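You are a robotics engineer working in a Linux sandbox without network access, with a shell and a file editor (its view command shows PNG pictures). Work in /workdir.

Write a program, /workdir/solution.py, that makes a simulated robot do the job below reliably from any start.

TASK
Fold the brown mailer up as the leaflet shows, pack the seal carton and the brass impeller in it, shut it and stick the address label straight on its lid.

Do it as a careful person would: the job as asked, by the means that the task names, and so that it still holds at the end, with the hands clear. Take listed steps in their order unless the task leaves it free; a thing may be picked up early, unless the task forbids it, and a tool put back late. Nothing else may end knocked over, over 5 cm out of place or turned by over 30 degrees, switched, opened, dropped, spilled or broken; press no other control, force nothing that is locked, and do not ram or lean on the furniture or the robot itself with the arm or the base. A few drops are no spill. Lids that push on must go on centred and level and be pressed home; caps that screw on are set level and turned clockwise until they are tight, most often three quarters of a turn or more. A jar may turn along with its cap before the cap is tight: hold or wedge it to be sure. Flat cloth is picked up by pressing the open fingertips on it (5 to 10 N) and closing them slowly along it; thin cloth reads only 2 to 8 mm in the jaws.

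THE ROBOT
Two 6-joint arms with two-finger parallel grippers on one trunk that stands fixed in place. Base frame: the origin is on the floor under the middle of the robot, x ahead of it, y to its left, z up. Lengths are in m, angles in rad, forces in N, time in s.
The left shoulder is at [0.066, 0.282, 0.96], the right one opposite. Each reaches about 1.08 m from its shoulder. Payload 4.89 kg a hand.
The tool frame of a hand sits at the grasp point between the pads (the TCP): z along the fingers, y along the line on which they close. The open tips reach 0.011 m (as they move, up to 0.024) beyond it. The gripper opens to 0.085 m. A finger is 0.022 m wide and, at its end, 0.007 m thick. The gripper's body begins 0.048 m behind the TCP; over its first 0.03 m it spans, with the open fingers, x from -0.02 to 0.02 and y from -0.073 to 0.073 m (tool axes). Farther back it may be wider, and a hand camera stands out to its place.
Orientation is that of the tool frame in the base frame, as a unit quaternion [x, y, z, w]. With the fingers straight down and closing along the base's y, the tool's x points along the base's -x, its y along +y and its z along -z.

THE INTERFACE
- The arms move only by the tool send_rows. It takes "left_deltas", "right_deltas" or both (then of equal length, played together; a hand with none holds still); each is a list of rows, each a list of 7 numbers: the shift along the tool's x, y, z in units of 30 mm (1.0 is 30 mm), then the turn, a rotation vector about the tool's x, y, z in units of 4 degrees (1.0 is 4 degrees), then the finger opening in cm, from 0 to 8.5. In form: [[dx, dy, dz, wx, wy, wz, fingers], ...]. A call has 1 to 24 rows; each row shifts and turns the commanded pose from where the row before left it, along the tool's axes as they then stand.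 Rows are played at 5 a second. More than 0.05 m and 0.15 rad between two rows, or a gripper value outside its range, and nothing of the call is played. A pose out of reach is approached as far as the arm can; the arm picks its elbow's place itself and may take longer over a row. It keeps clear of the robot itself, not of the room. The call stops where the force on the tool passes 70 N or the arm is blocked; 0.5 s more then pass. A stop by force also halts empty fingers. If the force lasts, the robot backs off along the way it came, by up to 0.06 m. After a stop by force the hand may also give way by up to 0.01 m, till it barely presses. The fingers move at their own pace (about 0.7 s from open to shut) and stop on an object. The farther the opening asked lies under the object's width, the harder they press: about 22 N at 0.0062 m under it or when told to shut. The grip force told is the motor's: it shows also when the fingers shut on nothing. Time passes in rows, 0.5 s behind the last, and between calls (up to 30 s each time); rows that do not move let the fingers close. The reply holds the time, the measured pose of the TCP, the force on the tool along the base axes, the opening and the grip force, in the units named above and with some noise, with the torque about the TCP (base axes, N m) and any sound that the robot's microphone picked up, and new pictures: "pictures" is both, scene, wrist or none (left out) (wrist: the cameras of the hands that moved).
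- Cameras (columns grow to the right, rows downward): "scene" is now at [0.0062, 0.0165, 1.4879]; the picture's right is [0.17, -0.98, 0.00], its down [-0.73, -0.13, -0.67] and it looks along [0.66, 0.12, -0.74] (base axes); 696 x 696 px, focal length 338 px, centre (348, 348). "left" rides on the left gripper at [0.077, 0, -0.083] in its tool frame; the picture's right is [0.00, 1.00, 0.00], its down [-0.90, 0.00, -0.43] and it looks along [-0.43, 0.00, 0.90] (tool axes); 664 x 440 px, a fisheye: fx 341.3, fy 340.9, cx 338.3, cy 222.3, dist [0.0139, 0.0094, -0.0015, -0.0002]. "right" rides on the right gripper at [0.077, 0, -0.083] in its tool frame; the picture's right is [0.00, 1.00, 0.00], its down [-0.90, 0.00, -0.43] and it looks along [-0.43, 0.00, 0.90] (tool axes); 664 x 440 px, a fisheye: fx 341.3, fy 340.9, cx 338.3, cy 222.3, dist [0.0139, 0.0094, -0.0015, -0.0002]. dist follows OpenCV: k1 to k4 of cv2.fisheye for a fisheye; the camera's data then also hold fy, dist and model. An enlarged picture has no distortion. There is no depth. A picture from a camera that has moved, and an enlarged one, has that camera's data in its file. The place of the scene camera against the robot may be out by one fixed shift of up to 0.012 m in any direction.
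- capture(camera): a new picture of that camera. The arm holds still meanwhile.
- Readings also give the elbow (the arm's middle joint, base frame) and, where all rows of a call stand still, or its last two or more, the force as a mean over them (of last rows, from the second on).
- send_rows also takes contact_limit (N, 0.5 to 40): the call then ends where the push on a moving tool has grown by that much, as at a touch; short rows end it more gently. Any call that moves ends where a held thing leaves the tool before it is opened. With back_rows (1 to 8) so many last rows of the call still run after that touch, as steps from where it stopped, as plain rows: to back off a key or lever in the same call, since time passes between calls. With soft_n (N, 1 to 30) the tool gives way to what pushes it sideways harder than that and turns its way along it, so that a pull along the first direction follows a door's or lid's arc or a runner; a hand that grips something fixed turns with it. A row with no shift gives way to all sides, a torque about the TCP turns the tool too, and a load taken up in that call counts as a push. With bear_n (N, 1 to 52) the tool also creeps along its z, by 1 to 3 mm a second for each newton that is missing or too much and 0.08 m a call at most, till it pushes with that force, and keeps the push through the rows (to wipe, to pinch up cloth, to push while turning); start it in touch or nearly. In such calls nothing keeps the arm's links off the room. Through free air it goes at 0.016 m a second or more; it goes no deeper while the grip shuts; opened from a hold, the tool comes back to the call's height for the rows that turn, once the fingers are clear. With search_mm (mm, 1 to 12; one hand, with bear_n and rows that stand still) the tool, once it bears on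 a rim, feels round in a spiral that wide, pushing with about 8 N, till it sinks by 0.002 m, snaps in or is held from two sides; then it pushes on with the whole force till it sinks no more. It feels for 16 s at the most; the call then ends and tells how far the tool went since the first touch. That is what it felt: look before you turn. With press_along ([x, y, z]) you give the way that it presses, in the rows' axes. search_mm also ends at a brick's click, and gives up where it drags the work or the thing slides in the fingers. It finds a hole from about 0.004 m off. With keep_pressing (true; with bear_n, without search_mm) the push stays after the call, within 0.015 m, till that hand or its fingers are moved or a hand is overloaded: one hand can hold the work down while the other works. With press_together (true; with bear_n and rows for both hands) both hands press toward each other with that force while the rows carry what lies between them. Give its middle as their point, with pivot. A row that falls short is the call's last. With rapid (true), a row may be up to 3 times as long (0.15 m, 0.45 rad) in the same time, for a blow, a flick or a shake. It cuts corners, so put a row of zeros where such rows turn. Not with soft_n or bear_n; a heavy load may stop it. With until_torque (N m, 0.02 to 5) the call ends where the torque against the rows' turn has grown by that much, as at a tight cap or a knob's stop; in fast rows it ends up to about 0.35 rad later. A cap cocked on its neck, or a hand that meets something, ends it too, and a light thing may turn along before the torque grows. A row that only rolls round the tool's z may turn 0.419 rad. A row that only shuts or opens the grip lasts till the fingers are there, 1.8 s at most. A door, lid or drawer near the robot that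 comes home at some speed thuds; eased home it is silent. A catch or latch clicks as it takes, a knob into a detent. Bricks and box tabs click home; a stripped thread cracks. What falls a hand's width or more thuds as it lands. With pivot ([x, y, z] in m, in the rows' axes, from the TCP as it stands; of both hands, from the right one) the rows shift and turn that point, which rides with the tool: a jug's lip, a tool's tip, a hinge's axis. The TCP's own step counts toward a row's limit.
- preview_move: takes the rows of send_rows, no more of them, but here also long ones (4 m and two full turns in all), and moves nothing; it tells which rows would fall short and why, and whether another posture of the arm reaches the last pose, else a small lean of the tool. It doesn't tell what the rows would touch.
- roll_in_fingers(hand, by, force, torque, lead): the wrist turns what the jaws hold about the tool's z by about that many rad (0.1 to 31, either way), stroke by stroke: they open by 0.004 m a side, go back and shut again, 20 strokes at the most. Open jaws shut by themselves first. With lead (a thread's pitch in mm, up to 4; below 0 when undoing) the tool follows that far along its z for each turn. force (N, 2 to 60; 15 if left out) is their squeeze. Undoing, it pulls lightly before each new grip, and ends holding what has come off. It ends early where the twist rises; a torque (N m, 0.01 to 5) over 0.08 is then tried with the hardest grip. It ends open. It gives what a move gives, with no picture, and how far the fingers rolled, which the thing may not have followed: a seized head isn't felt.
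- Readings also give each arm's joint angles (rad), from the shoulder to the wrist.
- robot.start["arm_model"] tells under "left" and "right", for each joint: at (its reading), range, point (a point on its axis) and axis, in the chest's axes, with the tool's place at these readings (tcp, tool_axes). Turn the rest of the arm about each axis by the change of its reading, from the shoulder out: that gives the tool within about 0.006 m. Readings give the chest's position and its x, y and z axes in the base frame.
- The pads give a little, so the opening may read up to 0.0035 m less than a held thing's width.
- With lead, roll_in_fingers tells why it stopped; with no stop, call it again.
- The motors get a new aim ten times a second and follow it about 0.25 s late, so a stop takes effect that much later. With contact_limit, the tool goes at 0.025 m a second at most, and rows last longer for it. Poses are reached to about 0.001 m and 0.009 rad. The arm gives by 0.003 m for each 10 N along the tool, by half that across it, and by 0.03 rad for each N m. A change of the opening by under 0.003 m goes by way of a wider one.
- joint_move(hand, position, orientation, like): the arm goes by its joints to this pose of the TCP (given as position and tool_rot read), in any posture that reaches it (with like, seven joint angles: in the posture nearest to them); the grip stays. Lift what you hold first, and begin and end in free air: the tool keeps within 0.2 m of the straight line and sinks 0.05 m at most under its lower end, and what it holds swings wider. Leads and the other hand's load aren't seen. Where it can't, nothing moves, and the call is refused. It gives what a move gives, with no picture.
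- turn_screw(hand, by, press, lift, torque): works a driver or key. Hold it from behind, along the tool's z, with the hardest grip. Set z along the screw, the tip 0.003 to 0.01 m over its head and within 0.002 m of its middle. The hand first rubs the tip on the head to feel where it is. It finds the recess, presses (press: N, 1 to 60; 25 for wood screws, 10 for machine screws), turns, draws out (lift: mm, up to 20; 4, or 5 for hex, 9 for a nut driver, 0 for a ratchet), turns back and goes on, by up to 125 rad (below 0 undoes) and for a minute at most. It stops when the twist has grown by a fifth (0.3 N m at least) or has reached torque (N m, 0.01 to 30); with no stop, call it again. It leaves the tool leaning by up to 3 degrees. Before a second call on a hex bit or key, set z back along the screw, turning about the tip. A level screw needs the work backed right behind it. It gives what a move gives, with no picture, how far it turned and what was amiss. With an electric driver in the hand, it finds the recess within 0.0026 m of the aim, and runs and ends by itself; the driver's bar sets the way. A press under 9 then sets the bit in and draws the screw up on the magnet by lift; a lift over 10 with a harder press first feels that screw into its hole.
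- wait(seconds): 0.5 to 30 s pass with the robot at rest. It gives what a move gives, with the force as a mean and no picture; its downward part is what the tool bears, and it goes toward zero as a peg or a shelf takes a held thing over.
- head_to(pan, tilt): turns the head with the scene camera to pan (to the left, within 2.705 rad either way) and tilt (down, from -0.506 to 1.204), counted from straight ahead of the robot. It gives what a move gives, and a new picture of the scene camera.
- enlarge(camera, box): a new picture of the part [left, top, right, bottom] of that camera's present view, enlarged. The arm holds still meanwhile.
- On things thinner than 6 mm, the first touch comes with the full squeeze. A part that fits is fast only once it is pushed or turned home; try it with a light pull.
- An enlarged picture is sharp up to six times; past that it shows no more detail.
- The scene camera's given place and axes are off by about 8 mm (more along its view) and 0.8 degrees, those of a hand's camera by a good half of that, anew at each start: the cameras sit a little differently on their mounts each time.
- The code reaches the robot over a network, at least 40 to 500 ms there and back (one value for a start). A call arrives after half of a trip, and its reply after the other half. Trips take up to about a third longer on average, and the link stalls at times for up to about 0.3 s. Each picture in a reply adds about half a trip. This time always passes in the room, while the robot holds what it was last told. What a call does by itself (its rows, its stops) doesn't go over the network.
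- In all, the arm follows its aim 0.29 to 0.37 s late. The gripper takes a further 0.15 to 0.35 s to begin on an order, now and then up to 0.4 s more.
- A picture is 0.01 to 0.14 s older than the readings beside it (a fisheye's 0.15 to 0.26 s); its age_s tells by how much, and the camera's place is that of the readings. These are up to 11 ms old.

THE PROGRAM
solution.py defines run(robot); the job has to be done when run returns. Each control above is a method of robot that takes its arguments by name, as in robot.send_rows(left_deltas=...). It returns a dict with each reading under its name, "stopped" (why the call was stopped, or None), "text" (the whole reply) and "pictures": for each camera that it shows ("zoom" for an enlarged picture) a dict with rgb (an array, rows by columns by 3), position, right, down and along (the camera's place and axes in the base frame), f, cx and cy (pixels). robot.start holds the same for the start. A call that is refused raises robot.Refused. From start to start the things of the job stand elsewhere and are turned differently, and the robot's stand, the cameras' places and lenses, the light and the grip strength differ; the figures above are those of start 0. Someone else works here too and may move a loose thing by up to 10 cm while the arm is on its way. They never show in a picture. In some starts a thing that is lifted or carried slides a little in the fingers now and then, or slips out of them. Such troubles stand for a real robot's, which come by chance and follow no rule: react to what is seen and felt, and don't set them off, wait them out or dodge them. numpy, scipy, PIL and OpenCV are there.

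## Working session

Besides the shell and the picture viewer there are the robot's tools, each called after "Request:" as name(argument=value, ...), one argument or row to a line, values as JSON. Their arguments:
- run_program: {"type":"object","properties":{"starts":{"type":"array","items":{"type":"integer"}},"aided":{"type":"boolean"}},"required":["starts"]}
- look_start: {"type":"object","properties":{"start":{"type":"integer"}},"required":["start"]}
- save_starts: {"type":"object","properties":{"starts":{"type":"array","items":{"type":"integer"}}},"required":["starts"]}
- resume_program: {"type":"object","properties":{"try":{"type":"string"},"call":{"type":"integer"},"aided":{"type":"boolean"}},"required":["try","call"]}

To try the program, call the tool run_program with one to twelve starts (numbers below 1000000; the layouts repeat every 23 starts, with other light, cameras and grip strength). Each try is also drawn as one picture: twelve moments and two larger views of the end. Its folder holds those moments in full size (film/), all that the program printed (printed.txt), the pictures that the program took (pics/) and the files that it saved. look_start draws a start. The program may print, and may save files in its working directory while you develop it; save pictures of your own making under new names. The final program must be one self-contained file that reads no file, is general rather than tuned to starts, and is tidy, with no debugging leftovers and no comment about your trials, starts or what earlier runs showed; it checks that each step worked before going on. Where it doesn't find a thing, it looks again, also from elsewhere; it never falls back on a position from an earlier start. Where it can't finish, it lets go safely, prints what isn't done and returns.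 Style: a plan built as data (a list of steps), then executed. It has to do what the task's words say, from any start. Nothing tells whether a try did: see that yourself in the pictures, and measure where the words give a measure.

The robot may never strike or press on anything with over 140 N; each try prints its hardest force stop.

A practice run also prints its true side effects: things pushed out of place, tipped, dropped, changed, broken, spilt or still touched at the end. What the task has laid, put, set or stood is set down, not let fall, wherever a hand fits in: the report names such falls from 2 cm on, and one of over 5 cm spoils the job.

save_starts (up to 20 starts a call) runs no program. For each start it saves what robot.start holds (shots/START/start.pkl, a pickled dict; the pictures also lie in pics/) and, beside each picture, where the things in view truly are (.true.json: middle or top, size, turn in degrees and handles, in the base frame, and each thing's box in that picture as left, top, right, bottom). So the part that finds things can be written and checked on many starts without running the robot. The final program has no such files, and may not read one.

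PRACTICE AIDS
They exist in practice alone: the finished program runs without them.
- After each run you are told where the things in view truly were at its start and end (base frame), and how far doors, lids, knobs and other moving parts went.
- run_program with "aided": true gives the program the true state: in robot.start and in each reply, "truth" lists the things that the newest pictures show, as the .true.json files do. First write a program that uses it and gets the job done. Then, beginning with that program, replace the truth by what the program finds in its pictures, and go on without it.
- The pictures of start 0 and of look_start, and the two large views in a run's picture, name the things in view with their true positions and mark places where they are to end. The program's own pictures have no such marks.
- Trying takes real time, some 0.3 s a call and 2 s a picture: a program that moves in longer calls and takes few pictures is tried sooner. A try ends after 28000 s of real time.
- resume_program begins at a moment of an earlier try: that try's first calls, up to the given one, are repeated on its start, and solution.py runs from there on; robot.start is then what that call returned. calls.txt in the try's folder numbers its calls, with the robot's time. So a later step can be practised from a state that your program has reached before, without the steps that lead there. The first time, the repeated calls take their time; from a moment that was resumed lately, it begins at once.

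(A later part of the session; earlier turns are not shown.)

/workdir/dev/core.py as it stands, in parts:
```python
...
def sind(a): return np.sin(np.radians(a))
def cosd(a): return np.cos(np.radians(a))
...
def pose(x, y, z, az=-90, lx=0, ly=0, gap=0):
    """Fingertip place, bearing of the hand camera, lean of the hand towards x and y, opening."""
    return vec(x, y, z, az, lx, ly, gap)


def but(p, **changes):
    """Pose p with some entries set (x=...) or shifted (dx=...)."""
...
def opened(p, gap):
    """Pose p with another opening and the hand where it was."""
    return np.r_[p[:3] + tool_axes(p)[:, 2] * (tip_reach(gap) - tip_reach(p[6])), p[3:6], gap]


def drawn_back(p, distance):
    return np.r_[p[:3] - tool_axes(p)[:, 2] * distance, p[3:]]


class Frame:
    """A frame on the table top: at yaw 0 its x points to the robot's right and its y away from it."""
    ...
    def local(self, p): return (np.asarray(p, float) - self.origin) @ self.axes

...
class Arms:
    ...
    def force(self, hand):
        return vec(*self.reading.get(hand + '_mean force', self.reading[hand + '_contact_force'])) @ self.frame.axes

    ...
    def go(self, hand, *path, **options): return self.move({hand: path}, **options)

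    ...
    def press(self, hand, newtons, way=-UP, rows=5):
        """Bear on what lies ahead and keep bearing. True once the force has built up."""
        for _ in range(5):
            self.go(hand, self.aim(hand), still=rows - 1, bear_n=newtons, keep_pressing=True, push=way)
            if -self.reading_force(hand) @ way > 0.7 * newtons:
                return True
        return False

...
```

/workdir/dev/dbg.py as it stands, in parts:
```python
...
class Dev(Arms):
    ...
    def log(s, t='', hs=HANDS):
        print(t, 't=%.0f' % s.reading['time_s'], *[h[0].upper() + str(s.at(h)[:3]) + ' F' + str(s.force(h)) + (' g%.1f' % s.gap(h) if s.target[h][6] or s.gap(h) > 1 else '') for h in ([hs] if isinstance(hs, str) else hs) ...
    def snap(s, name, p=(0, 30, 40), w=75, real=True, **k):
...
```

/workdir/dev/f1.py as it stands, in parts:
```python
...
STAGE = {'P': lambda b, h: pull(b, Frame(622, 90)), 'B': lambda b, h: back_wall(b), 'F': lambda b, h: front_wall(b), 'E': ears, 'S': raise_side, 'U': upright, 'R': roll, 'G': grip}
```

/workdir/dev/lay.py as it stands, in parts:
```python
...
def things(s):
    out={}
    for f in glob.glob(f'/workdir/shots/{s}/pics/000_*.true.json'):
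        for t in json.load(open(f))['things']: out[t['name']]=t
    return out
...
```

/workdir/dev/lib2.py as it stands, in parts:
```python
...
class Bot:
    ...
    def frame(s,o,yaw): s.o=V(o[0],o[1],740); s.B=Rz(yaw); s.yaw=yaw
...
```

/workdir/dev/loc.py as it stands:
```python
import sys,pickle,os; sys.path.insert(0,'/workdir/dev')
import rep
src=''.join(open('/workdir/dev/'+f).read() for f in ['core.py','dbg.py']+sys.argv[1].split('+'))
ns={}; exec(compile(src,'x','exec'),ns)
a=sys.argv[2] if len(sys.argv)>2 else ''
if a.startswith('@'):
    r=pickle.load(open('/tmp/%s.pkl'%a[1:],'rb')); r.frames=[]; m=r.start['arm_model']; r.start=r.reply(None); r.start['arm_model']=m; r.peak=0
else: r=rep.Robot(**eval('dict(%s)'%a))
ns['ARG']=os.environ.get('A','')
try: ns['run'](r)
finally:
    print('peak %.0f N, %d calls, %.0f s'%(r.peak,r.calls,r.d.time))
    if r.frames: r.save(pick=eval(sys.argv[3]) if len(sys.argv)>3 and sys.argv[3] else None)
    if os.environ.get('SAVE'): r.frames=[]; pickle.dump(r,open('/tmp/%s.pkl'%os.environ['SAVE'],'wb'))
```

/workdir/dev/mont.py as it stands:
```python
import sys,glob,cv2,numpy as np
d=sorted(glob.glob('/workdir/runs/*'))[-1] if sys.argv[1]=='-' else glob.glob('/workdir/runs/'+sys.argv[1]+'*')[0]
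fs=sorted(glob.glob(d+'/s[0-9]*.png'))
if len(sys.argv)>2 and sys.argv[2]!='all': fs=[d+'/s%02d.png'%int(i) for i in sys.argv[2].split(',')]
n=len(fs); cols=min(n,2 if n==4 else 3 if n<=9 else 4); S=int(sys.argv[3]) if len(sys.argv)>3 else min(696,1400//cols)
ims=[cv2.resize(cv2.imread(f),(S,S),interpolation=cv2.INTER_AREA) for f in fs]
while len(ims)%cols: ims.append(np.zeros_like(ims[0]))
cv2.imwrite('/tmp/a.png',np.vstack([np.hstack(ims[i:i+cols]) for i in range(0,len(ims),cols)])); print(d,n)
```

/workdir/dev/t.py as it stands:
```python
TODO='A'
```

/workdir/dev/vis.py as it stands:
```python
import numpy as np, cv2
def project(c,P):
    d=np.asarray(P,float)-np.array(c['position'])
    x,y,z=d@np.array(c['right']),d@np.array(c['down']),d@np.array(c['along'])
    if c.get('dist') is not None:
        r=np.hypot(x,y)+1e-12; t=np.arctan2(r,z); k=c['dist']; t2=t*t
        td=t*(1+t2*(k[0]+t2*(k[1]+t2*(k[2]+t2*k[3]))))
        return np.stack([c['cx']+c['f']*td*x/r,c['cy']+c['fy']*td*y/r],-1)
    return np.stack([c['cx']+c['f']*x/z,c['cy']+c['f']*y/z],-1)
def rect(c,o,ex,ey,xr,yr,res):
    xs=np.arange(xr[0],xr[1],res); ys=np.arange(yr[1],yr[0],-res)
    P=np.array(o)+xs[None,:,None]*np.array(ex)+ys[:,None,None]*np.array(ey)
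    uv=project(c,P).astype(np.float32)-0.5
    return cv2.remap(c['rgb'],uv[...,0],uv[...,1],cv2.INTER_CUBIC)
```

Request:
run_program(
  starts=[0],
  aided=true,
)

```text
start 0: the program ran to its end; ended at 33 s after 30 calls; force stops 0; side effects: ml label is still touched; picture: runs/034_start0/film.png
truly, at the start (base frame, m): brown mailer middle [0.724, 0.101, 0.741], turned -103.0 degrees; seal carton middle [0.834, -0.19, 0.749], turned -50.0 degrees; brown mailer inside top [0.728, 0.1, 0.743], turned -103.0 degrees; brass impeller middle [0.728, -0.191, 0.749], turned 21.0 degrees; address label middle [0.857, 0.378, 0.815], turned -76.0 degrees; brown mailer left front ear middle [0.666, 0.233, 0.741], turned to -0.0 degrees (shut 90.0, open 0.0); brown mailer left inner wall middle [0.769, 0.29, 0.741], turned to 0.0 degrees (shut 90.0, open 0.0); brown mailer left wall top middle [0.761, 0.257, 0.741], turned to 0.0 degrees (shut 90.0, open 0.0); brown mailer left outer wall middle [0.753, 0.223, 0.741], turned to -0.0 degrees (shut 90.0, open 0.0); brown mailer front wall middle [0.639, 0.122, 0.741], turned to 0.0 degrees (shut 90.0, open 0.0); label feeder middle [0.891, 0.387, 0.777], turned -76.0 degrees; brown mailer left back ear middle [0.835, 0.193, 0.741], turned to 0.0 degrees (shut 90.0, open 0.0); brown mailer right inner wall middle [0.679, -0.088, 0.741], turned to 0.0 degrees (shut 90.0, open 0.0); brown mailer right wall top middle [0.687, -0.054, 0.741], turned to 0.0 degrees (shut 90.0, open 0.0); brown mailer right front ear middle [0.613, 0.009, 0.741], turned to -0.0 degrees (shut 90.0, open 0.0); brown mailer right outer wall middle [0.695, -0.02, 0.741], turned to -0.0 degrees (shut 90.0, open 0.0)
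truly, at the end (base frame, m): brown mailer middle [0.724, 0.101, 0.741], turned -103.0 degrees; seal carton middle [0.834, -0.19, 0.749], turned -50.0 degrees; brown mailer inside top [0.728, 0.1, 0.743], turned -103.0 degrees; brass impeller middle [0.728, -0.191, 0.749], turned 21.0 degrees; address label middle [0.896, 0.388, 0.856], turned -76.0 degrees; label feeder middle [0.891, 0.387, 0.777], turned -76.0 degrees; brown mailer left inner wall middle [0.769, 0.29, 0.741], turned to 0.0 degrees (shut 90.0, open 0.0); brown mailer left wall top middle [0.761, 0.257, 0.741], turned to 0.0 degrees (shut 90.0, open 0.0); brown mailer left back ear middle [0.835, 0.193, 0.741], turned to 0.0 degrees (shut 90.0, open 0.0); brown mailer left outer wall middle [0.753, 0.223, 0.741], turned to -0.0 degrees (shut 90.0, open 0.0); brown mailer left lid wing middle [0.919, 0.163, 0.741], turned to 0.0 degrees (shut 90.0, open 0.0); brown mailer left front ear middle [0.666, 0.233, 0.741], turned to -0.0 degrees (shut 90.0, open 0.0); brown mailer back wall middle [0.81, 0.081, 0.741], turned to -0.0 degrees (shut 90.0, open 0.0); brown mailer lid middle [0.894, 0.061, 0.741], turned to -0.0 degrees (shut 90.0, open 0.0); brown mailer right inner wall middle [0.679, -0.088, 0.741], turned to 0.0 degrees (shut 90.0, open 0.0); brown mailer tuck flap middle [0.974, 0.042, 0.741], turned to -0.0 degrees (shut 90.0, open 0.0)
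truly, parts that move: brown mailer left front ear turns from 90 (shut) to 0 (open) degrees: -0 at the start, -0 to -0 on the way, -0 at the end; brown mailer left inner wall turns from 90 (shut) to 0 (open) degrees: 0 at the start, 0 to 0 on the way, 0 at the end; brown mailer left wall top turns from 90 (shut) to 0 (open) degrees: 0 at the start, 0 to 0 on the way, 0 at the end; brown mailer left outer wall turns from 90 (shut) to 0 (open) degrees: -0 at the start, -0 to -0 on the way, -0 at the end; brown mailer front wall turns from 90 (shut) to 0 (open) degrees: 0 at the start, 0 to 0 on the way, 0 at the end; brown mailer left back ear turns from 90 (shut) to 0 (open) degrees: 0 at the start, 0 to 0 on the way, 0 at the end; brown mailer right inner wall turns from 90 (shut) to 0 (open) degrees: 0 at the start, 0 to 0 on the way, 0 at the end; brown mailer right wall top turns from 90 (shut) to 0 (open) degrees: 0 at the start, 0 to 0 on the way, 0 at the end
  c1 t0 #1 start @[-11. 102.   1.] -13/0
shut t=9 L[  0.1 -30.   83.6] F[0.6 3.6 5. ] 
out 3 t=11 L[ -0.1 -30.6  82.5] F[ 2.  12.7  3.3] 
[('address', array([ 0.,  0., 82.]), -76.0, 0, [0.814, 0.83]), ('label f', array([-1., 35., 37.]), -76.0, 0, [0.74, 0.815])]
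back t=13 L[ -0.  -30.1  83.5] F[1.3 6.3 5.6] 
pitch 50 t=14 L[ -0.2 -28.   86.7] F[4.4 4.7 7.6] g1.3 
pitch 70 t=16 L[ -0.2 -24.6  89.1] F[1.2 7.1 7.7] g1.9 
pitch 90 t=18 L[  0.1 -19.4  91.2] F[1.5 8.3 9.9] g1.9 
peel 3 t=20 L[  0.1 -18.7  91.1] F[3.8 9.3 5.2] g1.6 
peel 6 t=21 L[ -0.1 -16.8  91. ] F[2.7 5.3 2.1] 
peel 10 t=23 L[  0.2 -16.2  91.2] F[ 1.1 -0.2 -6.4] 
[('address', array([ 0.,  0., 91.]), -76.0, 0, [0.814, 0.847]), ('label f', array([-1., 35., 37.]), -76.0, 0, [0.74, 0.815])]
peel 15 t=24 L[  0.3 -12.3  96.6] F[ 2.2 -4.5 -7.4] 
peel 24 t=26 L[  0.7  -4.1 106.7] F[ 1.9 -4.7 -6.7] 
peel 36 t=28 L[ -1.1   8.2 121.1] F[ 0.4 -0.5 -1.2] 
[('address', array([ -3.,  22., 106.]), -76.0, 34, [0.815, 0.876]), ('label f', array([-1., 35., 37.]), -76.0, 0, [0.74, 0.815])]
peel 48 t=31 L[ -0.3  18.7 131. ] F[ 0.2  0.3 -0.1] 
peel 60 t=33 L[  0.8  29.6 142.1] F[ 0.1 -0.  -0.1] 
[('address', array([ -0.,  40., 116.]), -76.0, 64, [0.815, 0.898]), ('label f', array([-1., 35., 37.]), -76.0, 0, [0.74, 0.815])]
  c19 t33 #9 end @[ 237. -196.    1.] -27/0 BW=-0 LBE=0 LFE=-0 LIW=0 LOW=-0 LWT=0 RIW=0
```

```bash
cd /workdir; python3 dev/mont.py - all 460
```

```text
/workdir/runs/034_start0 9
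```

View /tmp/a.png

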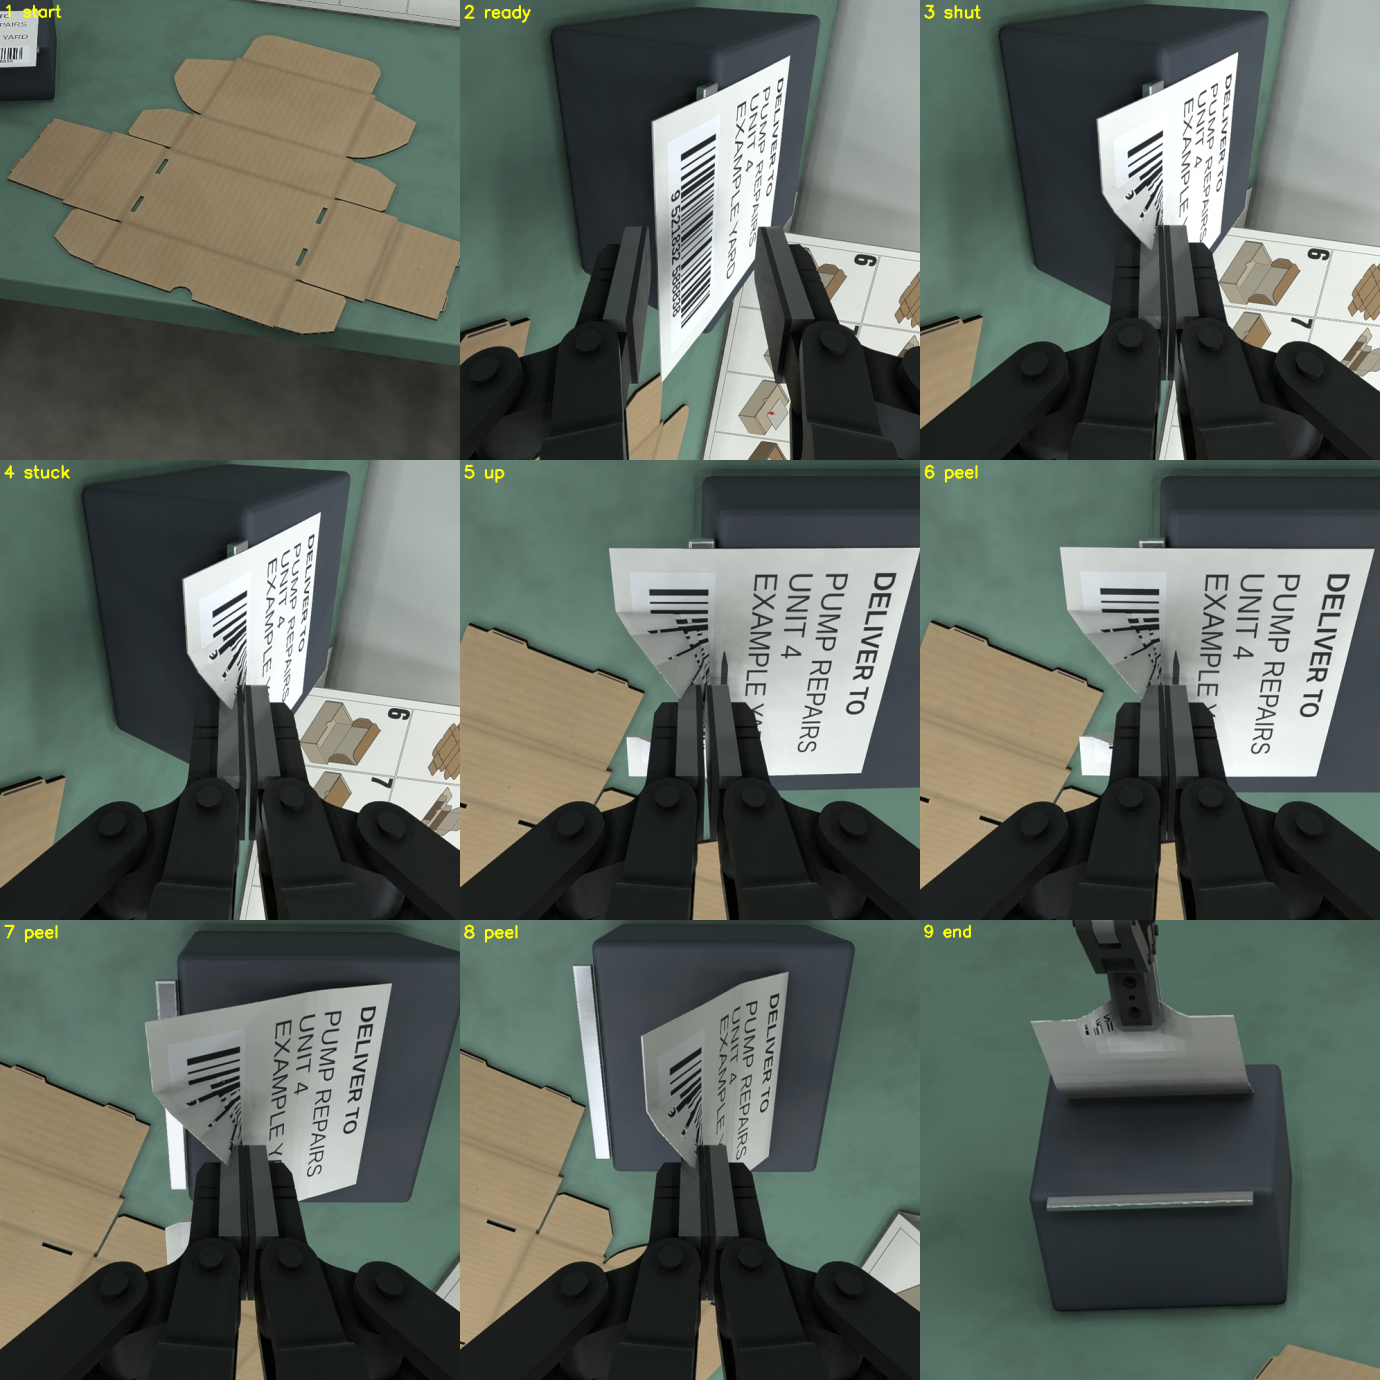

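```bash
cd /workdir; cat runs/032_start0/printed.txt | cut -c1-220; sed -n 125,190p runs/032_start0/calls.txt | cut -c1-100 | awk 'NR%2==0' | head -40
```

```text
  c1 t255 #1 start @[-9. 55.  1.] 1/0 LBE=90 LFE=90 LIW=86 LOW=90 LWT=93 RFE=90 RIW=90 ROW=90 RWT=89
  c4 t263 gripped @[-1.  0.  2.] 0/0 BW=85 LIW=86 L[-108.4   66.3  107.8] F[-1.6 -0.2  0.2] g2.7 R[ 36.6  74.1 196.2] F[1.9 0.2 0.2] g3.0
  c6 t267 #2 folded @[-1.  1.  1.] 0/0 BW=85 LIW=86 TF=81
folded t=267 L[-108.6   66.6  107.6] F[-2.1  1.5  0.1] g2.7 R[ 36.7  50.7 179. ] F[ 2.5 -0.7  2.1] g3.1 
  c11 t277 #3 120 @[0. 0. 1.] 0/0 BW=85 LIW=86 TF=112
  c14 t281 #4 free @[0. 0. 1.] 0/0 LIW=86
  c16 t284 gripped @[-0. -1.  2.] 0/0 LIW=86 L[-108.    65.8  107.7] F[-0.3  0.3  0.4] g2.7 R[108.5  65.1 107.2] F[ 0.5 -0.3 -0.2] g2.5
  c18 t288 #5 swung @[0. 0. 2.] 0/0 RLW=105 TF=60
swung t=288 L[-107.8   66.   107.8] F[ 0.3 -0.   0.1] g2.7 R[ 75.1  39.5 109.9] F[-0.2  1.   2.7] g2.5 
  c21 t295 #6 swung @[ 1. -0.  1.] 0/0 LIW=86 LLW=105 RLW=55 TF=60
swung t=295 L[-74.8  40.2 110.3] F[-3.2  0.4  2. ] g3.1 R[ 97.9  44.6 109.6] F[ 2.4 -0.2 -1.1] g3.0 
  c25 t301 #7 free @[-1.  0.  1.] 0/0 LIW=86 LLW=54 RLW=54 TF=60
  c28 t306 #8 130 @[-4.  1.  1.] 0/0 LIW=86 LLW=144 RLW=136 TF=59
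  c30 t310 pinched @[-6. -2.  2.] -1/0 BW=85 LIW=86 LLW=172 RLW=172 TF=59 L[-50.7  64.4 119.7] F[ 0.9 -1.6  1.9] g8.5 R[ 51.8  63.3 119.4] F[-1.   1.1  0.1] g6.7
  c32 t313 #9 free @[-6.  0.  1.] 0/0 LIW=86 LLW=94 RLW=92
  c34 t317 top @[-6.  0.  1.] 0/0 BW=85 LIW=86 LLW=94 RLW=92 TF=59 L[-97.7   0.1  66. ] F[ 0.2 -3.3 12.9]
  c37 t321 #10 44 @[-6.  0.  1.] 0/0 LIW=86 LLW=94 Lid=41 RLW=92 TF=59
  c39 t324 #11 52 @[-6.  0.  1.] 0/0 LIW=86 LLW=94 Lid=49 RLW=92 TF=114
52 t=324 L[-97.8   0.6  65.9] F[-0.6 -1.3 15.7] R[ 20.1 -20.9 105. ] F[-1.5 -1.9  2.5] g40.9 
  c41 t326 #12 66 @[-6.  0.  1.] 0/0 LIW=86 LLW=95 Lid=62 RLW=92 TF=112
66 t=326 L[-97.8   0.6  65.9] F[-0.  -0.6 15.2] R[ 19.2 -27.9  87.9] F[-0.9 -2.4  1.8] g41.6 
  !! stopped in row 5 (right hand): the held thing left the tool; the commanded pose is now the measured one
  c44 t329 #13 85 @[-6.  0.  1.] 0/0 LIW=86 LLW=106 Lid=81 RLW=92 TF=97
  c45 t331 90 @[-6.  0.  1.] 0/0 LIW=86 LLW=94 Lid=89 RLW=92 TF=91 R[ 20.5 -39.   72.4] F[-1.3  0.5  2.8] g40.3
  c46 t332 94 @[-6.  0.  1.] 0/0 LIW=86 LLW=94 Lid=91 RLW=92 TF=88 R[ 20.3 -38.   69. ] F[-0.1  1.1  5.6] g40.3
  c47 t334 97 @[-6.  0.  1.] 0/0 LIW=86 LLW=94 Lid=91 RLW=92 TF=88 R[ 20.2 -36.5  67.3] F[-0.5  3.7  9.6] g41.6
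  c48 t334 #14 shut @[-6.  0.  1.] 0/0 LIW=86 LLW=94 Lid=91 RLW=92 TF=88
  c50 t339 eased @[-6.  0.  1.] 0/0 LIW=86 LLW=94 Lid=91 RLW=92 TF=88 R[ 20.9 -39.5  77. ] F[ 0.2 -0.7  0. ] g40.2
  c53 t345 #15 end @[-6.  0.  1.] 0/0 LIW=86 LLW=94 RLW=92
  c57 t355 #16 feeder @[ 221. -241.    1.] -13/0 Lid=91 RLW=92 TF=88
  c58 t355 #17 box @[-6.  0.  1.] 0/0 Lid=91 RLW=92 TF=88
126 252.2 s send_rows
128 255.1 s capture
130 259.3 s send_rows
132 262.6 s send_rows
134 267.4 s enlarge
136 271.6 s send_rows
138 277.4 s send_rows
140 279.0 s send_rows
142 281.2 s enlarge
144 284.4 s send_rows
146 288.4 s enlarge
148 294.9 s send_rows
150 297.6 s send_rows
152 300.9 s send_rows
154 303.6 s send_rows
156 306.5 s enlarge
158 310.1 s send_rows
160 312.9 s enlarge
162 316.9 s send_rows
164 321.0 s send_rows
166 323.7 s send_rows
168 326.2 s send_rows
170 327.8 s send_rows
172 329.2 s enlarge
174 332.4 s send_rows
176 334.0 s enlarge
178 339.4 s send_rows
180 345.3 s wait
182 348.9 s send_rows
184 353.7 s send_rows
186 355.0 s send_rows
188 355.3 s enlarge
```

```bash
cd /workdir/dev; cat > f3.py <<'EOF'

def wrist_view(b, name, hand='left', box=(178, 110, 498, 430)):
    b.n += 1
    if b.local: return
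    im = b.robot.enlarge(camera=hand, box=list(box))['pictures']['zoom']['rgb'][:, :, ::-1].copy(); cv2.putText(im, '%d %s' % (b.n, name), (5, 25), 0, 0.8, (0, 255, 255), 2); cv2.imwrite('s%02d.png' % b.n, im)

def lab(b):
    if b.local: return ''
    return [(t['name'][:7], b.frame.local(1000 * np.array(t['centre'])).round(), t['yaw'] + 90 - b.frame.yaw, t['tilt'], t['foot_top_z']) for t in b.robot.capture(camera='scene')['truth'] if 'address' in t['name']]

def by_tab(x, y, z, pitch, gap=0):
    "holding the label's tab, whose root lies at x, y, z"
    return opened(pose(x, y - 16 * cosd(pitch), z + 16 * sind(pitch), az=-180, ly=pitch - 90), gap)

def take_label(b, hand):
    hand = 'left'; box = b.frame; b.frame = Frame(857, 378, -76 + 90)
    g = lambda pitch, gap=0, d=0: by_tab(0, -15.8 + d, 75 + d, pitch, gap)
    b.go(hand, but(drawn_back(g(32, 46), 70), dz=30), drawn_back(g(32, 46), 40)); b.go(hand, g(32, 46), step=15, still=1)
    b.go(hand, g(32, 10), still=1); b.go(hand, g(32), still=4); wrist_view(b, 'shut'); b.log('shut', hand)
    b.go(hand, *[g(p) for p in (50, 70, 95)], still=1); b.log('up', hand)
    for d in (6, 12, 24, 40, 66):
        b.go(hand, g(95, 0, d), step=6); b.log('peel %d' % d, hand)
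    b.go(hand, but(g(90, 0, 66), dz=50), step=15); b.log('free', hand); print(lab(b)); wrist_view(b, 'free')
    b.frame = box

def lay_label(b, hand):
    hand = 'left'; b.frame = b.true; v = dict(p=(19, 0, 80), w=45); Z = 65.5
    def g(a, pitch=None, gap=0): return by_tab(19.5, 47.5 - 63.3 * cosd(a), Z + 63.3 * sind(a), pitch or max(a, 35), gap)
    b.go('right', pose(240, -10, 95, az=-180, lx=62, gap=85))
    b.go(hand, but(g(90), dx=-110, dz=45), but(g(40), dz=30), still=2); wrist_view(b, 'over'); wrist_view(b, 'over', 'right', (218, 60, 458, 300)); print(lab(b))
    b.go(hand, g(35), step=8, still=1); b.log('touch', hand); wrist_view(b, 'touch', 'right', (218, 60, 458, 300))
    b.go(hand, *[g(a) for a in (25, 15, 6, 0)], step=5, still=1); b.log('down', hand); wrist_view(b, 'down', 'right', (218, 60, 458, 300)); print(lab(b))
    t = pose(30, 15, Z, az=-180, lx=40, ly=15)
    b.go('right', but(t, x=120, dz=40), but(t, dz=25), but(t, dz=8)); b.press('right', 8); b.log('pressed'); b.snap('pressed', **v)
    b.go(hand, g(0, 45, 0), g(0, 60, 0)); b.go(hand, g(0, 60, 12), still=2); b.log('open'); wrist_view(b, 'open')
    b.go(hand, drawn_back(g(0, 60, 12), 15), step=4); b.log('back 15'); wrist_view(b, 'back')
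    b.go(hand, drawn_back(g(0, 60, 12), 45), step=6); b.log('back 45'); wrist_view(b, 'back')
    b.go('right', but(t, dz=30), pose(240, -10, 95, az=-180, lx=62, gap=85)); wrist_view(b, 'free', 'right', (218, 60, 458, 300)); b.snap('end', **v); print(lab(b))
STAGE.update(A=take_label, D=lay_label)
EOF
echo "TODO='LAD'" > t.py; A=AD python3 loc.py f1.py+f2.py+f3.py+t.py @s6 2>&1 | tail -30; cd ..; cat dev/core.py dev/dbg.py dev/f1.py dev/f2.py dev/f3.py dev/t.py > solution.py
```

```text
  c0 t324 #1 start @[ 2. 56.  1.] -1/0 BW=90 FW=83 LBE=90 LFE=90 LIW=89 LLW=100 LOW=89 LWT=89 Lid=93 RBE=90 RFE=90 RIW=89 RLW=101 ROW=89 RWT=89 TF=87
shut t=336 L[  0.  -28.7  82.8] F[-0.2 -0.1  0.1] 
up t=339 L[  0.  -13.8  89.2] F[-0.2  0.   0.1] 
peel 6 t=340 L[ 0.  -8.5 96.8] F[-0.   0.2  0. ] 
peel 12 t=342 L[ -0.   -2.5 102.8] F[ 0.2 -0.1  0.2] 
peel 24 t=343 L[ -0.    9.5 114.8] F[0. 0. 0.] 
peel 40 t=345 L[ -0.   25.5 130.8] F[0.1 0.  0.2] 
peel 66 t=347 L[ -0.   51.5 156.8] F[-0.2  0.1  0.3] 
free t=348 L[ -0.6  51.4 206.5] F[ 0.  -0.   0.2] 


touch t=359 L[ 19.5 -17.5 111. ] F[-0.2 -0.3 -0.2] 
down t=362 L[ 19.7 -28.9  74.7] F[ 0.1  0.  -0.3] 

pressed t=366 L[ 19.7 -28.9  74.7] F[ 0. -0. -0.] R[30.3 14.9 71.7] F[-0.1 -0.9 11.6] 
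  c18 t366 #8 pressed @[-0.  0.  1.] 0/0 FW=83 LLW=99 Lid=93 RLW=99 TF=86
open t=369 L[ 19.5 -24.7  78.1] F[-0.3 -0.2  0.2] g12.0 R[30.3 15.  71.7] F[ 0.2 -1.  11.7] 
back 15 t=370 L[ 19.6 -31.1  91. ] F[0.  0.2 0.3] g12.0 R[30.3 15.  71.7] F[-0.2 -0.5 11.8] 
back 45 t=372 L[ 19.9 -46.  116.9] F[-0.  -0.   0.1] g12.0 R[30.3 15.  71.7] F[ 0.1 -0.8 11.6] 
  c23 t374 #13 end @[-0.  0.  1.] 0/0 FW=83 LLW=98 Lid=93 RLW=99 TF=86

peak 12 N, 156 calls, 374 s
```

```bash
cd /workdir; sed -i 's/but(t, dz=25), but(t, dz=8))/but(t, dz=30), but(t, dz=13))/' dev/f3.py; cat dev/core.py dev/dbg.py dev/f1.py dev/f2.py dev/f3.py dev/t.py > solution.py
```

```text
(no output)
```

Request:
resume_program(
  try="032_start0",
  call=160,
  aided=true,
)

```text
start 0: the program ran to its end; ended at 396 s after 62 calls; force stops 0; side effects: none; picture: runs/035_start0/film.png
truly, at the start (base frame, m): brown mailer middle [0.724, 0.101, 0.741], turned -103.0 degrees; seal carton middle [0.834, -0.19, 0.749], turned -50.0 degrees; brown mailer inside top [0.728, 0.1, 0.743], turned -103.0 degrees; brass impeller middle [0.728, -0.191, 0.749], turned 21.0 degrees; address label middle [0.857, 0.378, 0.815], turned -76.0 degrees; brown mailer left front ear middle [0.666, 0.233, 0.741], turned to -0.0 degrees (shut 90.0, open 0.0); brown mailer left inner wall middle [0.769, 0.29, 0.741], turned to 0.0 degrees (shut 90.0, open 0.0); brown mailer left wall top middle [0.761, 0.257, 0.741], turned to 0.0 degrees (shut 90.0, open 0.0); brown mailer left outer wall middle [0.753, 0.223, 0.741], turned to -0.0 degrees (shut 90.0, open 0.0); brown mailer front wall middle [0.639, 0.122, 0.741], turned to 0.0 degrees (shut 90.0, open 0.0); label feeder middle [0.891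, 0.387, 0.777], turned -76.0 degrees; brown mailer left back ear middle [0.835, 0.193, 0.741], turned to 0.0 degrees (shut 90.0, open 0.0); brown mailer right inner wall middle [0.679, -0.088, 0.741], turned to 0.0 degrees (shut 90.0, open 0.0); brown mailer right wall top middle [0.687, -0.054, 0.741], turned to 0.0 degrees (shut 90.0, open 0.0); brown mailer right front ear middle [0.613, 0.009, 0.741], turned to -0.0 degrees (shut 90.0, open 0.0); brown mailer right outer wall middle [0.695, -0.02, 0.741], turned to -0.0 degrees (shut 90.0, open 0.0)
truly, at the end (base frame, m): brown mailer middle [0.678, 0.106, 0.741], turned -91.0 degrees; seal carton middle [0.678, 0.142, 0.752], turned -2.0 degrees; brass impeller middle [0.674, 0.081, 0.752], turned 19.0 degrees; address label middle [0.836, 0.368, 0.815], turned -76.0 degrees; brown mailer lid middle [0.679, 0.106, 0.802], turned to 91.2 degrees (shut 90.0, open 0.0); brown mailer front wall middle [0.621, 0.107, 0.773], turned to 89.1 degrees (shut 90.0, open 0.0); brown mailer tuck flap middle [0.624, 0.107, 0.772], turned to 88.4 degrees (shut 90.0, open 0.0); brown mailer right wall top middle [0.677, 0.016, 0.805], turned to 88.7 degrees (shut 90.0, open 0.0); brown mailer right front ear middle [0.645, 0.017, 0.772], turned to 89.5 degrees (shut 90.0, open 0.0); brown mailer right lid wing middle [0.678, 0.026, 0.779], turned to 94.6 degrees (shut 90.0, open 0.0); brown mailer right inner wall middle [0.677, 0.02, 0.774], turned to 90.6 degrees (shut 90.0, open 0.0); brown mailer right outer wall middle [0.677, 0.013, 0.773], turned to 89.6 degrees (shut 90.0, open 0.0); brown mailer left wall top middle [0.68, 0.197, 0.804], turned to 92.9 degrees (shut 90.0, open 0.0); brown mailer left lid wing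 middle [0.681, 0.186, 0.779], turned to 95.2 degrees (shut 90.0, open 0.0); brown mailer back wall middle [0.734, 0.105, 0.773], turned to 91.2 degrees (shut 90.0, open 0.0); brown mailer left inner wall middle [0.68, 0.193, 0.773], turned to 86.4 degrees (shut 90.0, open 0.0)
truly, parts that move: brown mailer left front ear turns from 90 (shut) to 0 (open) degrees: -0 at the start, -0 to 89.6 on the way, 89.5 at the end; brown mailer left inner wall turns from 90 (shut) to 0 (open) degrees: 0 at the start, 0 to 86.4 on the way, 86.4 at the end; brown mailer left wall top turns from 90 (shut) to 0 (open) degrees: 0 at the start, 0 to 93 on the way, 92.9 at the end; brown mailer left outer wall turns from 90 (shut) to 0 (open) degrees: -0 at the start, -0 to 89.9 on the way, 89.6 at the end; brown mailer front wall turns from 90 (shut) to 0 (open) degrees: 0 at the start, 0 to 89.7 on the way, 89.1 at the end; brown mailer left back ear turns from 90 (shut) to 0 (open) degrees: 0 at the start, 0 to 89.6 on the way, 89.5 at the end; brown mailer right inner wall turns from 90 (shut) to 0 (open) degrees: 0 at the start, 0 to 90.6 on the way, 90.6 at the end; brown mailer right wall top turns from 90 (shut) to 0 (open) degrees: 0 at the start, 0 to 89 on the way, 88.7 at the end
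=86 LLW=95 Lid=41 RLW=95 TF=59
  c8 t324 #3 52 @[1. 0. 1.] 0/0 LIW=86 LLW=95 Lid=50 RLW=95 TF=115
52 t=324 L[-97.9   0.6  63.2] F[-0.6 -2.1 13.7] R[ 19.4 -20.2 104.3] F[ 1.8 -3.3  2.1] g40.4 
  c10 t326 #4 66 @[1. 0. 1.] 0/0 LIW=86 LLW=95 Lid=63 RLW=95 TF=110
66 t=326 L[-98.    0.6  63.2] F[-0.9 -0.5 14. ] R[ 19.6 -28.4  88.1] F[-3.   2.1  2.8] g42.2 
  !! stopped in row 4 (right hand): the held thing left the tool; the commanded pose is now the measured one
  c13 t329 #5 85 @[1. 0. 1.] 0/0 LIW=86 LLW=95 Lid=84 RLW=95 TF=95
  c14 t330 90 @[1. 0. 1.] 0/0 LIW=86 LLW=95 Lid=90 RLW=95 TF=90 R[ 20.  -39.2  71.5] F[-1.3 -0.3  2.6] g39.5
  c15 t332 94 @[1. 0. 1.] 0/0 LIW=86 LLW=95 Lid=91 RLW=95 TF=88 R[ 20.  -38.1  68.5] F[-0.5  1.5  6.6] g40.5
  c16 t334 97 @[1. 0. 1.] 0/0 LIW=86 LLW=95 Lid=91 RLW=95 TF=88 R[ 20.2 -36.5  67.1] F[-1.1  4.6  9.9] g41.5
  c17 t334 #6 shut @[1. 0. 1.] 0/0 LIW=86 LLW=95 Lid=91 RLW=95 TF=88
  c19 t339 eased @[1. 0. 1.] 0/0 LIW=86 LLW=95 Lid=91 RLW=95 TF=88 R[ 20.7 -39.4  76. ] F[ 0.5 -0.8 -0.5] g39.3
  c22 t345 #7 end @[1. 0. 1.] 0/0 LIW=86 LLW=95 RLW=95
shut t=354 L[ -0.4 -29.3  83.6] F[0.  0.5 1.8] 
up t=357 L[ -0.2 -14.9  90.8] F[2.9 3.  1.6] 
peel 6 t=358 L[  0.1 -13.8  91.2] F[ 2.  -9.3 -5.3] 
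peel 12 t=359 L[-0.3 -7.9 98.5] F[  2.1 -10.3  -1.7] 
peel 24 t=360 L[ -0.    3.9 111.8] F[ 3.5 -8.5 -1.8] 
peel 40 t=362 L[  0.1  20.9 126.1] F[ 4.1 -3.9 -5.3] 
peel 66 t=364 L[ -0.3  50.6 153.2] F[ -0.3  -1.4 -20.6] 
free t=366 L[ -0.7  49.9 204.8] F[ -0.3  -2.1 -17.9] 
[('address', array([ -1.,  56., 162.]), 0.0, 62, [0.858, 0.946])]
  !! stopped in row 4 (left hand): the held thing left the tool; the commanded pose is now the measured one
[('address', array([-265.,  153.,   75.]), 15.0, 0, [0.814, 0.816])]
touch t=378 L[ 18.7 -17.1 111.3] F[ 0.3 -0.7 -0.7] 
down t=382 L[ 18.2 -27.2  73.6] F[-0.2  0.4  0.4] 
[('address', array([-265.,  153.,   75.]), 15.0, 0, [0.814, 0.816])]
pressed t=386 L[ 17.9 -27.5  73.9] F[-0.1 -0.2  0.2] R[29.9 15.6 71.4] F[ 0.6 -1.5  5.9] 
  c41 t386 #14 pressed @[0. 0. 1.] 0/0 LLW=95 Lid=91 RLW=95 TF=88
open t=389 L[ 20.5 -24.3  79.8] F[-0.1 -0.  -0.1] g11.7 R[29.9 15.7 71.4] F[ 0.3 -2.4  8.8] 
back 15 t=391 L[ 19.9 -31.2  92. ] F[-0.3 -0.4 -0.7] g11.7 R[29.9 15.8 71.4] F[ 1.  -2.7  9. ] 
back 45 t=393 L[ 20.3 -46.3 117.8] F[-0.5 -0.5  0.1] g11.7 R[29.9 15.8 71.4] F[-0.2 -1.7  8.7] 
  c47 t395 #19 end @[0. 0. 1.] 0/0 LLW=95 Lid=91 RLW=95 TF=88
[('address', array([-265.,  153.,   75.]), 15.0, 0, [0.814, 0.816])]
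```

```bash
cd /workdir; python3 dev/mont.py - 8,9,10,11,12,19 460
```

```text
/workdir/runs/035_start0 6
```

View /tmp/a.png

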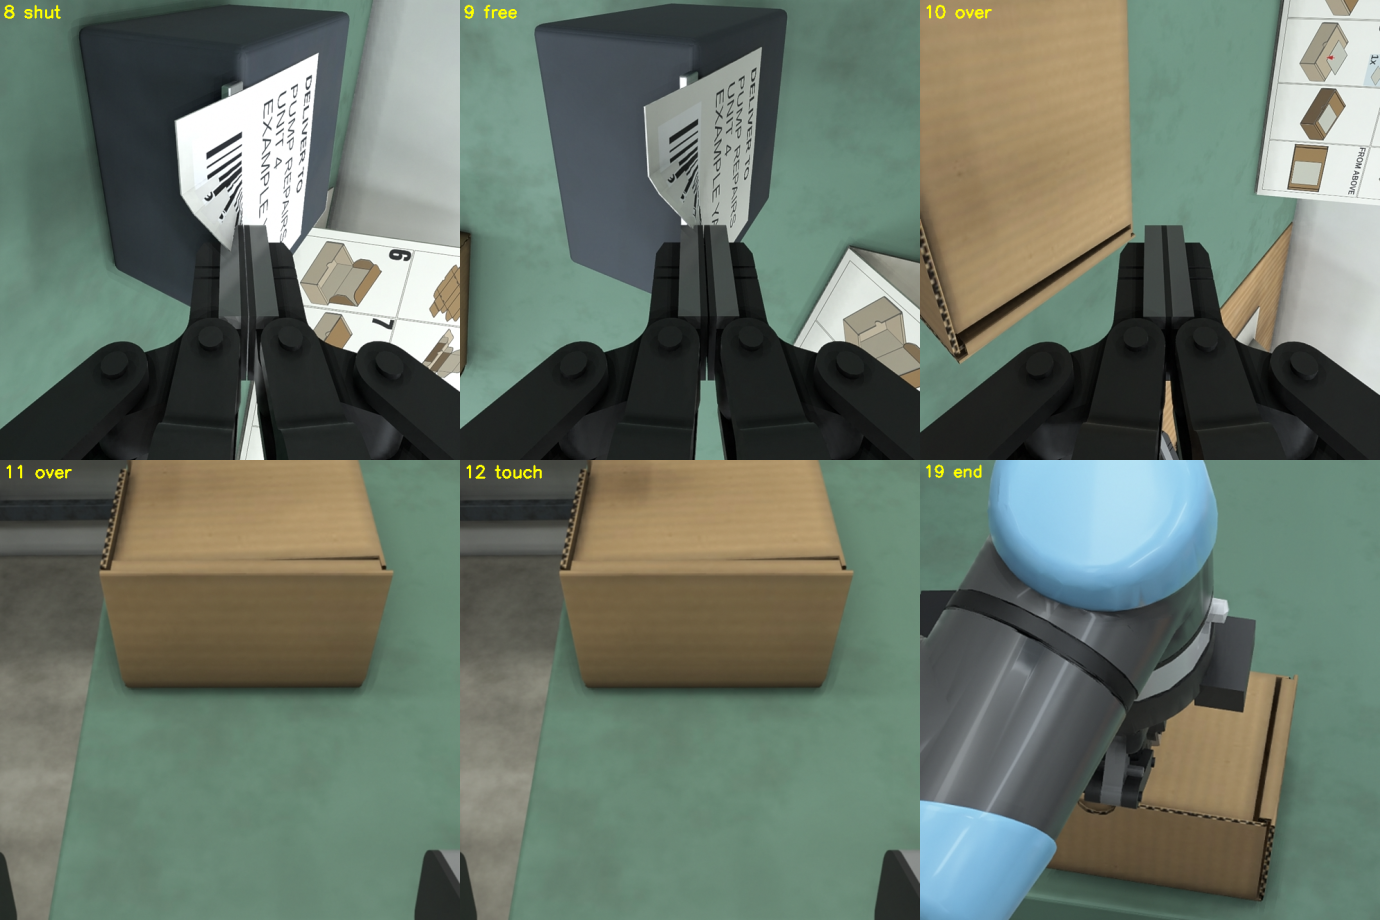

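```bash
cd /workdir/dev; python3 -c "
from lay import *
for s in range(20):
    T=things(s); print(s,*[(n[:8],T[n]['centre'][:2],T[n]['yaw']) for n in ('brown mailer','address label','label feeder','seal carton','brass impeller') if n in T])
"
```

```text
0 ('brown ma', [0.724, 0.101], -103.0) ('address ', [0.857, 0.378], -76.0) ('label fe', [0.891, 0.387], -76.0) ('seal car', [0.834, -0.19], -50.0) ('brass im', [0.728, -0.191], 21.0)
1 ('brown ma', [0.743, 0.005], -83.0) ('address ', [0.688, 0.352], -89.0) ('label fe', [0.723, 0.353], -89.0) ('seal car', [0.834, -0.328], -110.0) ('brass im', [0.967, -0.136], 139.0)
2 ('brown ma', [0.758, 0.015], -73.0) ('address ', [0.889, 0.284], -63.0) ('seal car', [0.905, -0.262], -24.0) ('brass im', [0.919, -0.128], 53.0)
3 ('brown ma', [0.81, 0.042], 32.0) ('address ', [0.806, 0.379], -129.0) ('seal car', [0.847, -0.25], 97.0) ('brass im', [0.933, -0.304], -60.0)
4 ('brown ma', [0.745, 0.057], -92.0) ('address ', [0.765, 0.419], -110.0) ('label fe', [0.798, 0.407], -110.0) ('seal car', [0.825, -0.208], -134.0) ('brass im', [0.919, -0.165], 149.0)
5 ('brown ma', [0.69, 0.036], -89.0) ('address ', [0.892, 0.265], -57.0) ('label fe', [0.922, 0.284], -57.0) ('seal car', [0.965, -0.21], -89.0) ('brass im', [0.783, -0.242], 85.0)
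6 ('brown ma', [0.746, 0.055], -87.0) ('address ', [0.933, 0.448], -114.0) ('seal car', [0.942, -0.162], -74.0) ('brass im', [0.843, -0.25], -80.0)
7 ('brown ma', [0.718, 0.066], -94.0) ('address ', [0.809, 0.376], -110.0) ('seal car', [0.766, -0.3], 39.0) ('brass im', [0.911, -0.233], 105.0)
8 ('brown ma', [0.759, -0.02], -110.0) ('address ', [0.798, 0.383], -103.0) ('seal car', [0.713, -0.35], -28.0) ('brass im', [0.877, -0.265], -136.0)
9 ('brown ma', [0.729, 0.074], -101.0) ('address ', [0.858, 0.358], -105.0) ('label fe', [0.892, 0.349], -105.0) ('seal car', [0.762, -0.312], -167.0) ('brass im', [0.876, -0.177], 13.0)
10 ('brown ma', [0.782, 0.18], -55.0) ('address ', [0.748, 0.493], -100.0) ('label fe', [0.783, 0.487], -100.0) ('seal car', [0.758, -0.165], 72.0) ('brass im', [0.938, -0.155], -57.0)
11 ('brown ma', [0.725, 0.133], -55.0) ('address ', [0.823, 0.49], -95.0) ('label fe', [0.858, 0.487], -95.0) ('seal car', [0.802, -0.185], 27.0) ('brass im', [0.66, -0.09], 131.0)
12 ('brown ma', [0.741, -0.012], -84.0) ('address ', [0.89, 0.386], -94.0) ('seal car', [0.832, -0.349], -5.0) ('brass im', [0.912, -0.222], 125.0)
13 ('brown ma', [0.827, 0.164], 139.0) ('address ', [0.898, 0.437], -68.0) ('label fe', [0.931, 0.45], -68.0) ('seal car', [0.842, -0.196], 149.0) ('brass im', [0.948, -0.096], 114.0)
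14 ('brown ma', [0.763, 0.099], -108.0) ('address ', [0.773, 0.44], -66.0) ('label fe', [0.805, 0.454], -66.0) ('seal car', [0.73, -0.261], 135.0) ('brass im', [0.88, -0.184], -67.0)
15 ('brown ma', [0.867, -0.032], 124.0) ('address ', [0.881, 0.377], -108.0) ('seal car', [0.655, -0.312], 140.0) ('brass im', [0.822, -0.3], -78.0)
16 ('brown ma', [0.796, 0.183], -87.0) ('address ', [0.878, 0.456], -121.0) ('seal car', [0.688, -0.203], 128.0) ('brass im', [0.876, -0.124], 170.0)
17 ('brown ma', [0.731, 0.057], -77.0) ('address ', [0.854, 0.361], -57.0) ('seal car', [0.959, -0.168], -59.0) ('brass im', [0.749, -0.253], -168.0)
18 ('brown ma', [0.758, 0.025], -73.0) ('address ', [0.962, 0.306], -106.0) ('seal car', [0.719, -0.257], 97.0) ('brass im', [0.966, -0.206], 147.0)
19 ('brown ma', [0.742, 0.029], -86.0) ('address ', [0.848, 0.279], -60.0) ('seal car', [0.746, -0.303], 97.0) ('brass im', [0.874, -0.303], 55.0)
```

```bash
cd /workdir/dev; cat > f4.py <<'EOF'

def lab(b): return [(t['name'][:7], b.frame.local(1000 * np.array(t['centre'])).round(), t['tilt']) for t in b.reading['truth'] if 'label' in t['name']]
def peel_test(b, hand):
    hand = 'left'; t = [t for t in b.robot.start['truth'] if 'address' in t['name']][0]; b.frame = Frame(1000 * t['centre'][0], 1000 * t['centre'][1], t['yaw'] + 90)
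    pitch = {-76: 90, -105: 32, -94: 112, -110: 60}[int(t['yaw'])]; print('pitch', pitch)
    g = lambda pitch, gap=0, a=0: by_tab(0, 15.9 - 31.7 * cosd(a), 75 + 31.7 * sind(a), pitch, gap)
    b.go(hand, but(drawn_back(g(32, 46), 70), dz=30), drawn_back(g(32, 46), 40)); b.go(hand, g(32, 46), step=15, still=1)
    b.go(hand, g(32, 10), still=1); b.go(hand, g(32), still=4); wrist_view(b, 'shut'); b.log('shut', hand)
    b.go(hand, g(pitch), still=2); b.log('up', hand)
    for a in (4, 8, 12, 16, 21, 28, 36, 45, 60):
        b.go(hand, g(pitch, 0, a), step=2, still=3); b.log('arc %d' % a, hand); print('    ', g(pitch, 0, a)[:3], lab(b))
        if a in (16, 36, 60): wrist_view(b, 'arc %d' % a)
        if np.linalg.norm(b.force(hand)) > 13: b.go(hand, g(pitch), step=2); return
    for d in (5, 10, 15, 20, 30, 45, 70):
        p = but(g(pitch, 0, 60), dz=d, dy=min(d, 40) * 0.6); b.go(hand, p, step=3, still=3); b.log('on %d' % d, hand); print('    ', p[:3], lab(b))
        if d in (15, 70): wrist_view(b, 'on %d' % d)
        if np.linalg.norm(b.force(hand)) > 13: return
    b.go(hand, but(p, ly=-58), still=3); wrist_view(b, 'level'); print(lab(b))
STAGE['Z'] = peel_test
def run(robot):
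    b = Dev(robot); peel_test(b, 0)
EOF
cd ..; cat dev/core.py dev/dbg.py dev/f1.py dev/f2.py dev/f3.py dev/f4.py > solution.py
```

```text
(no output)
```

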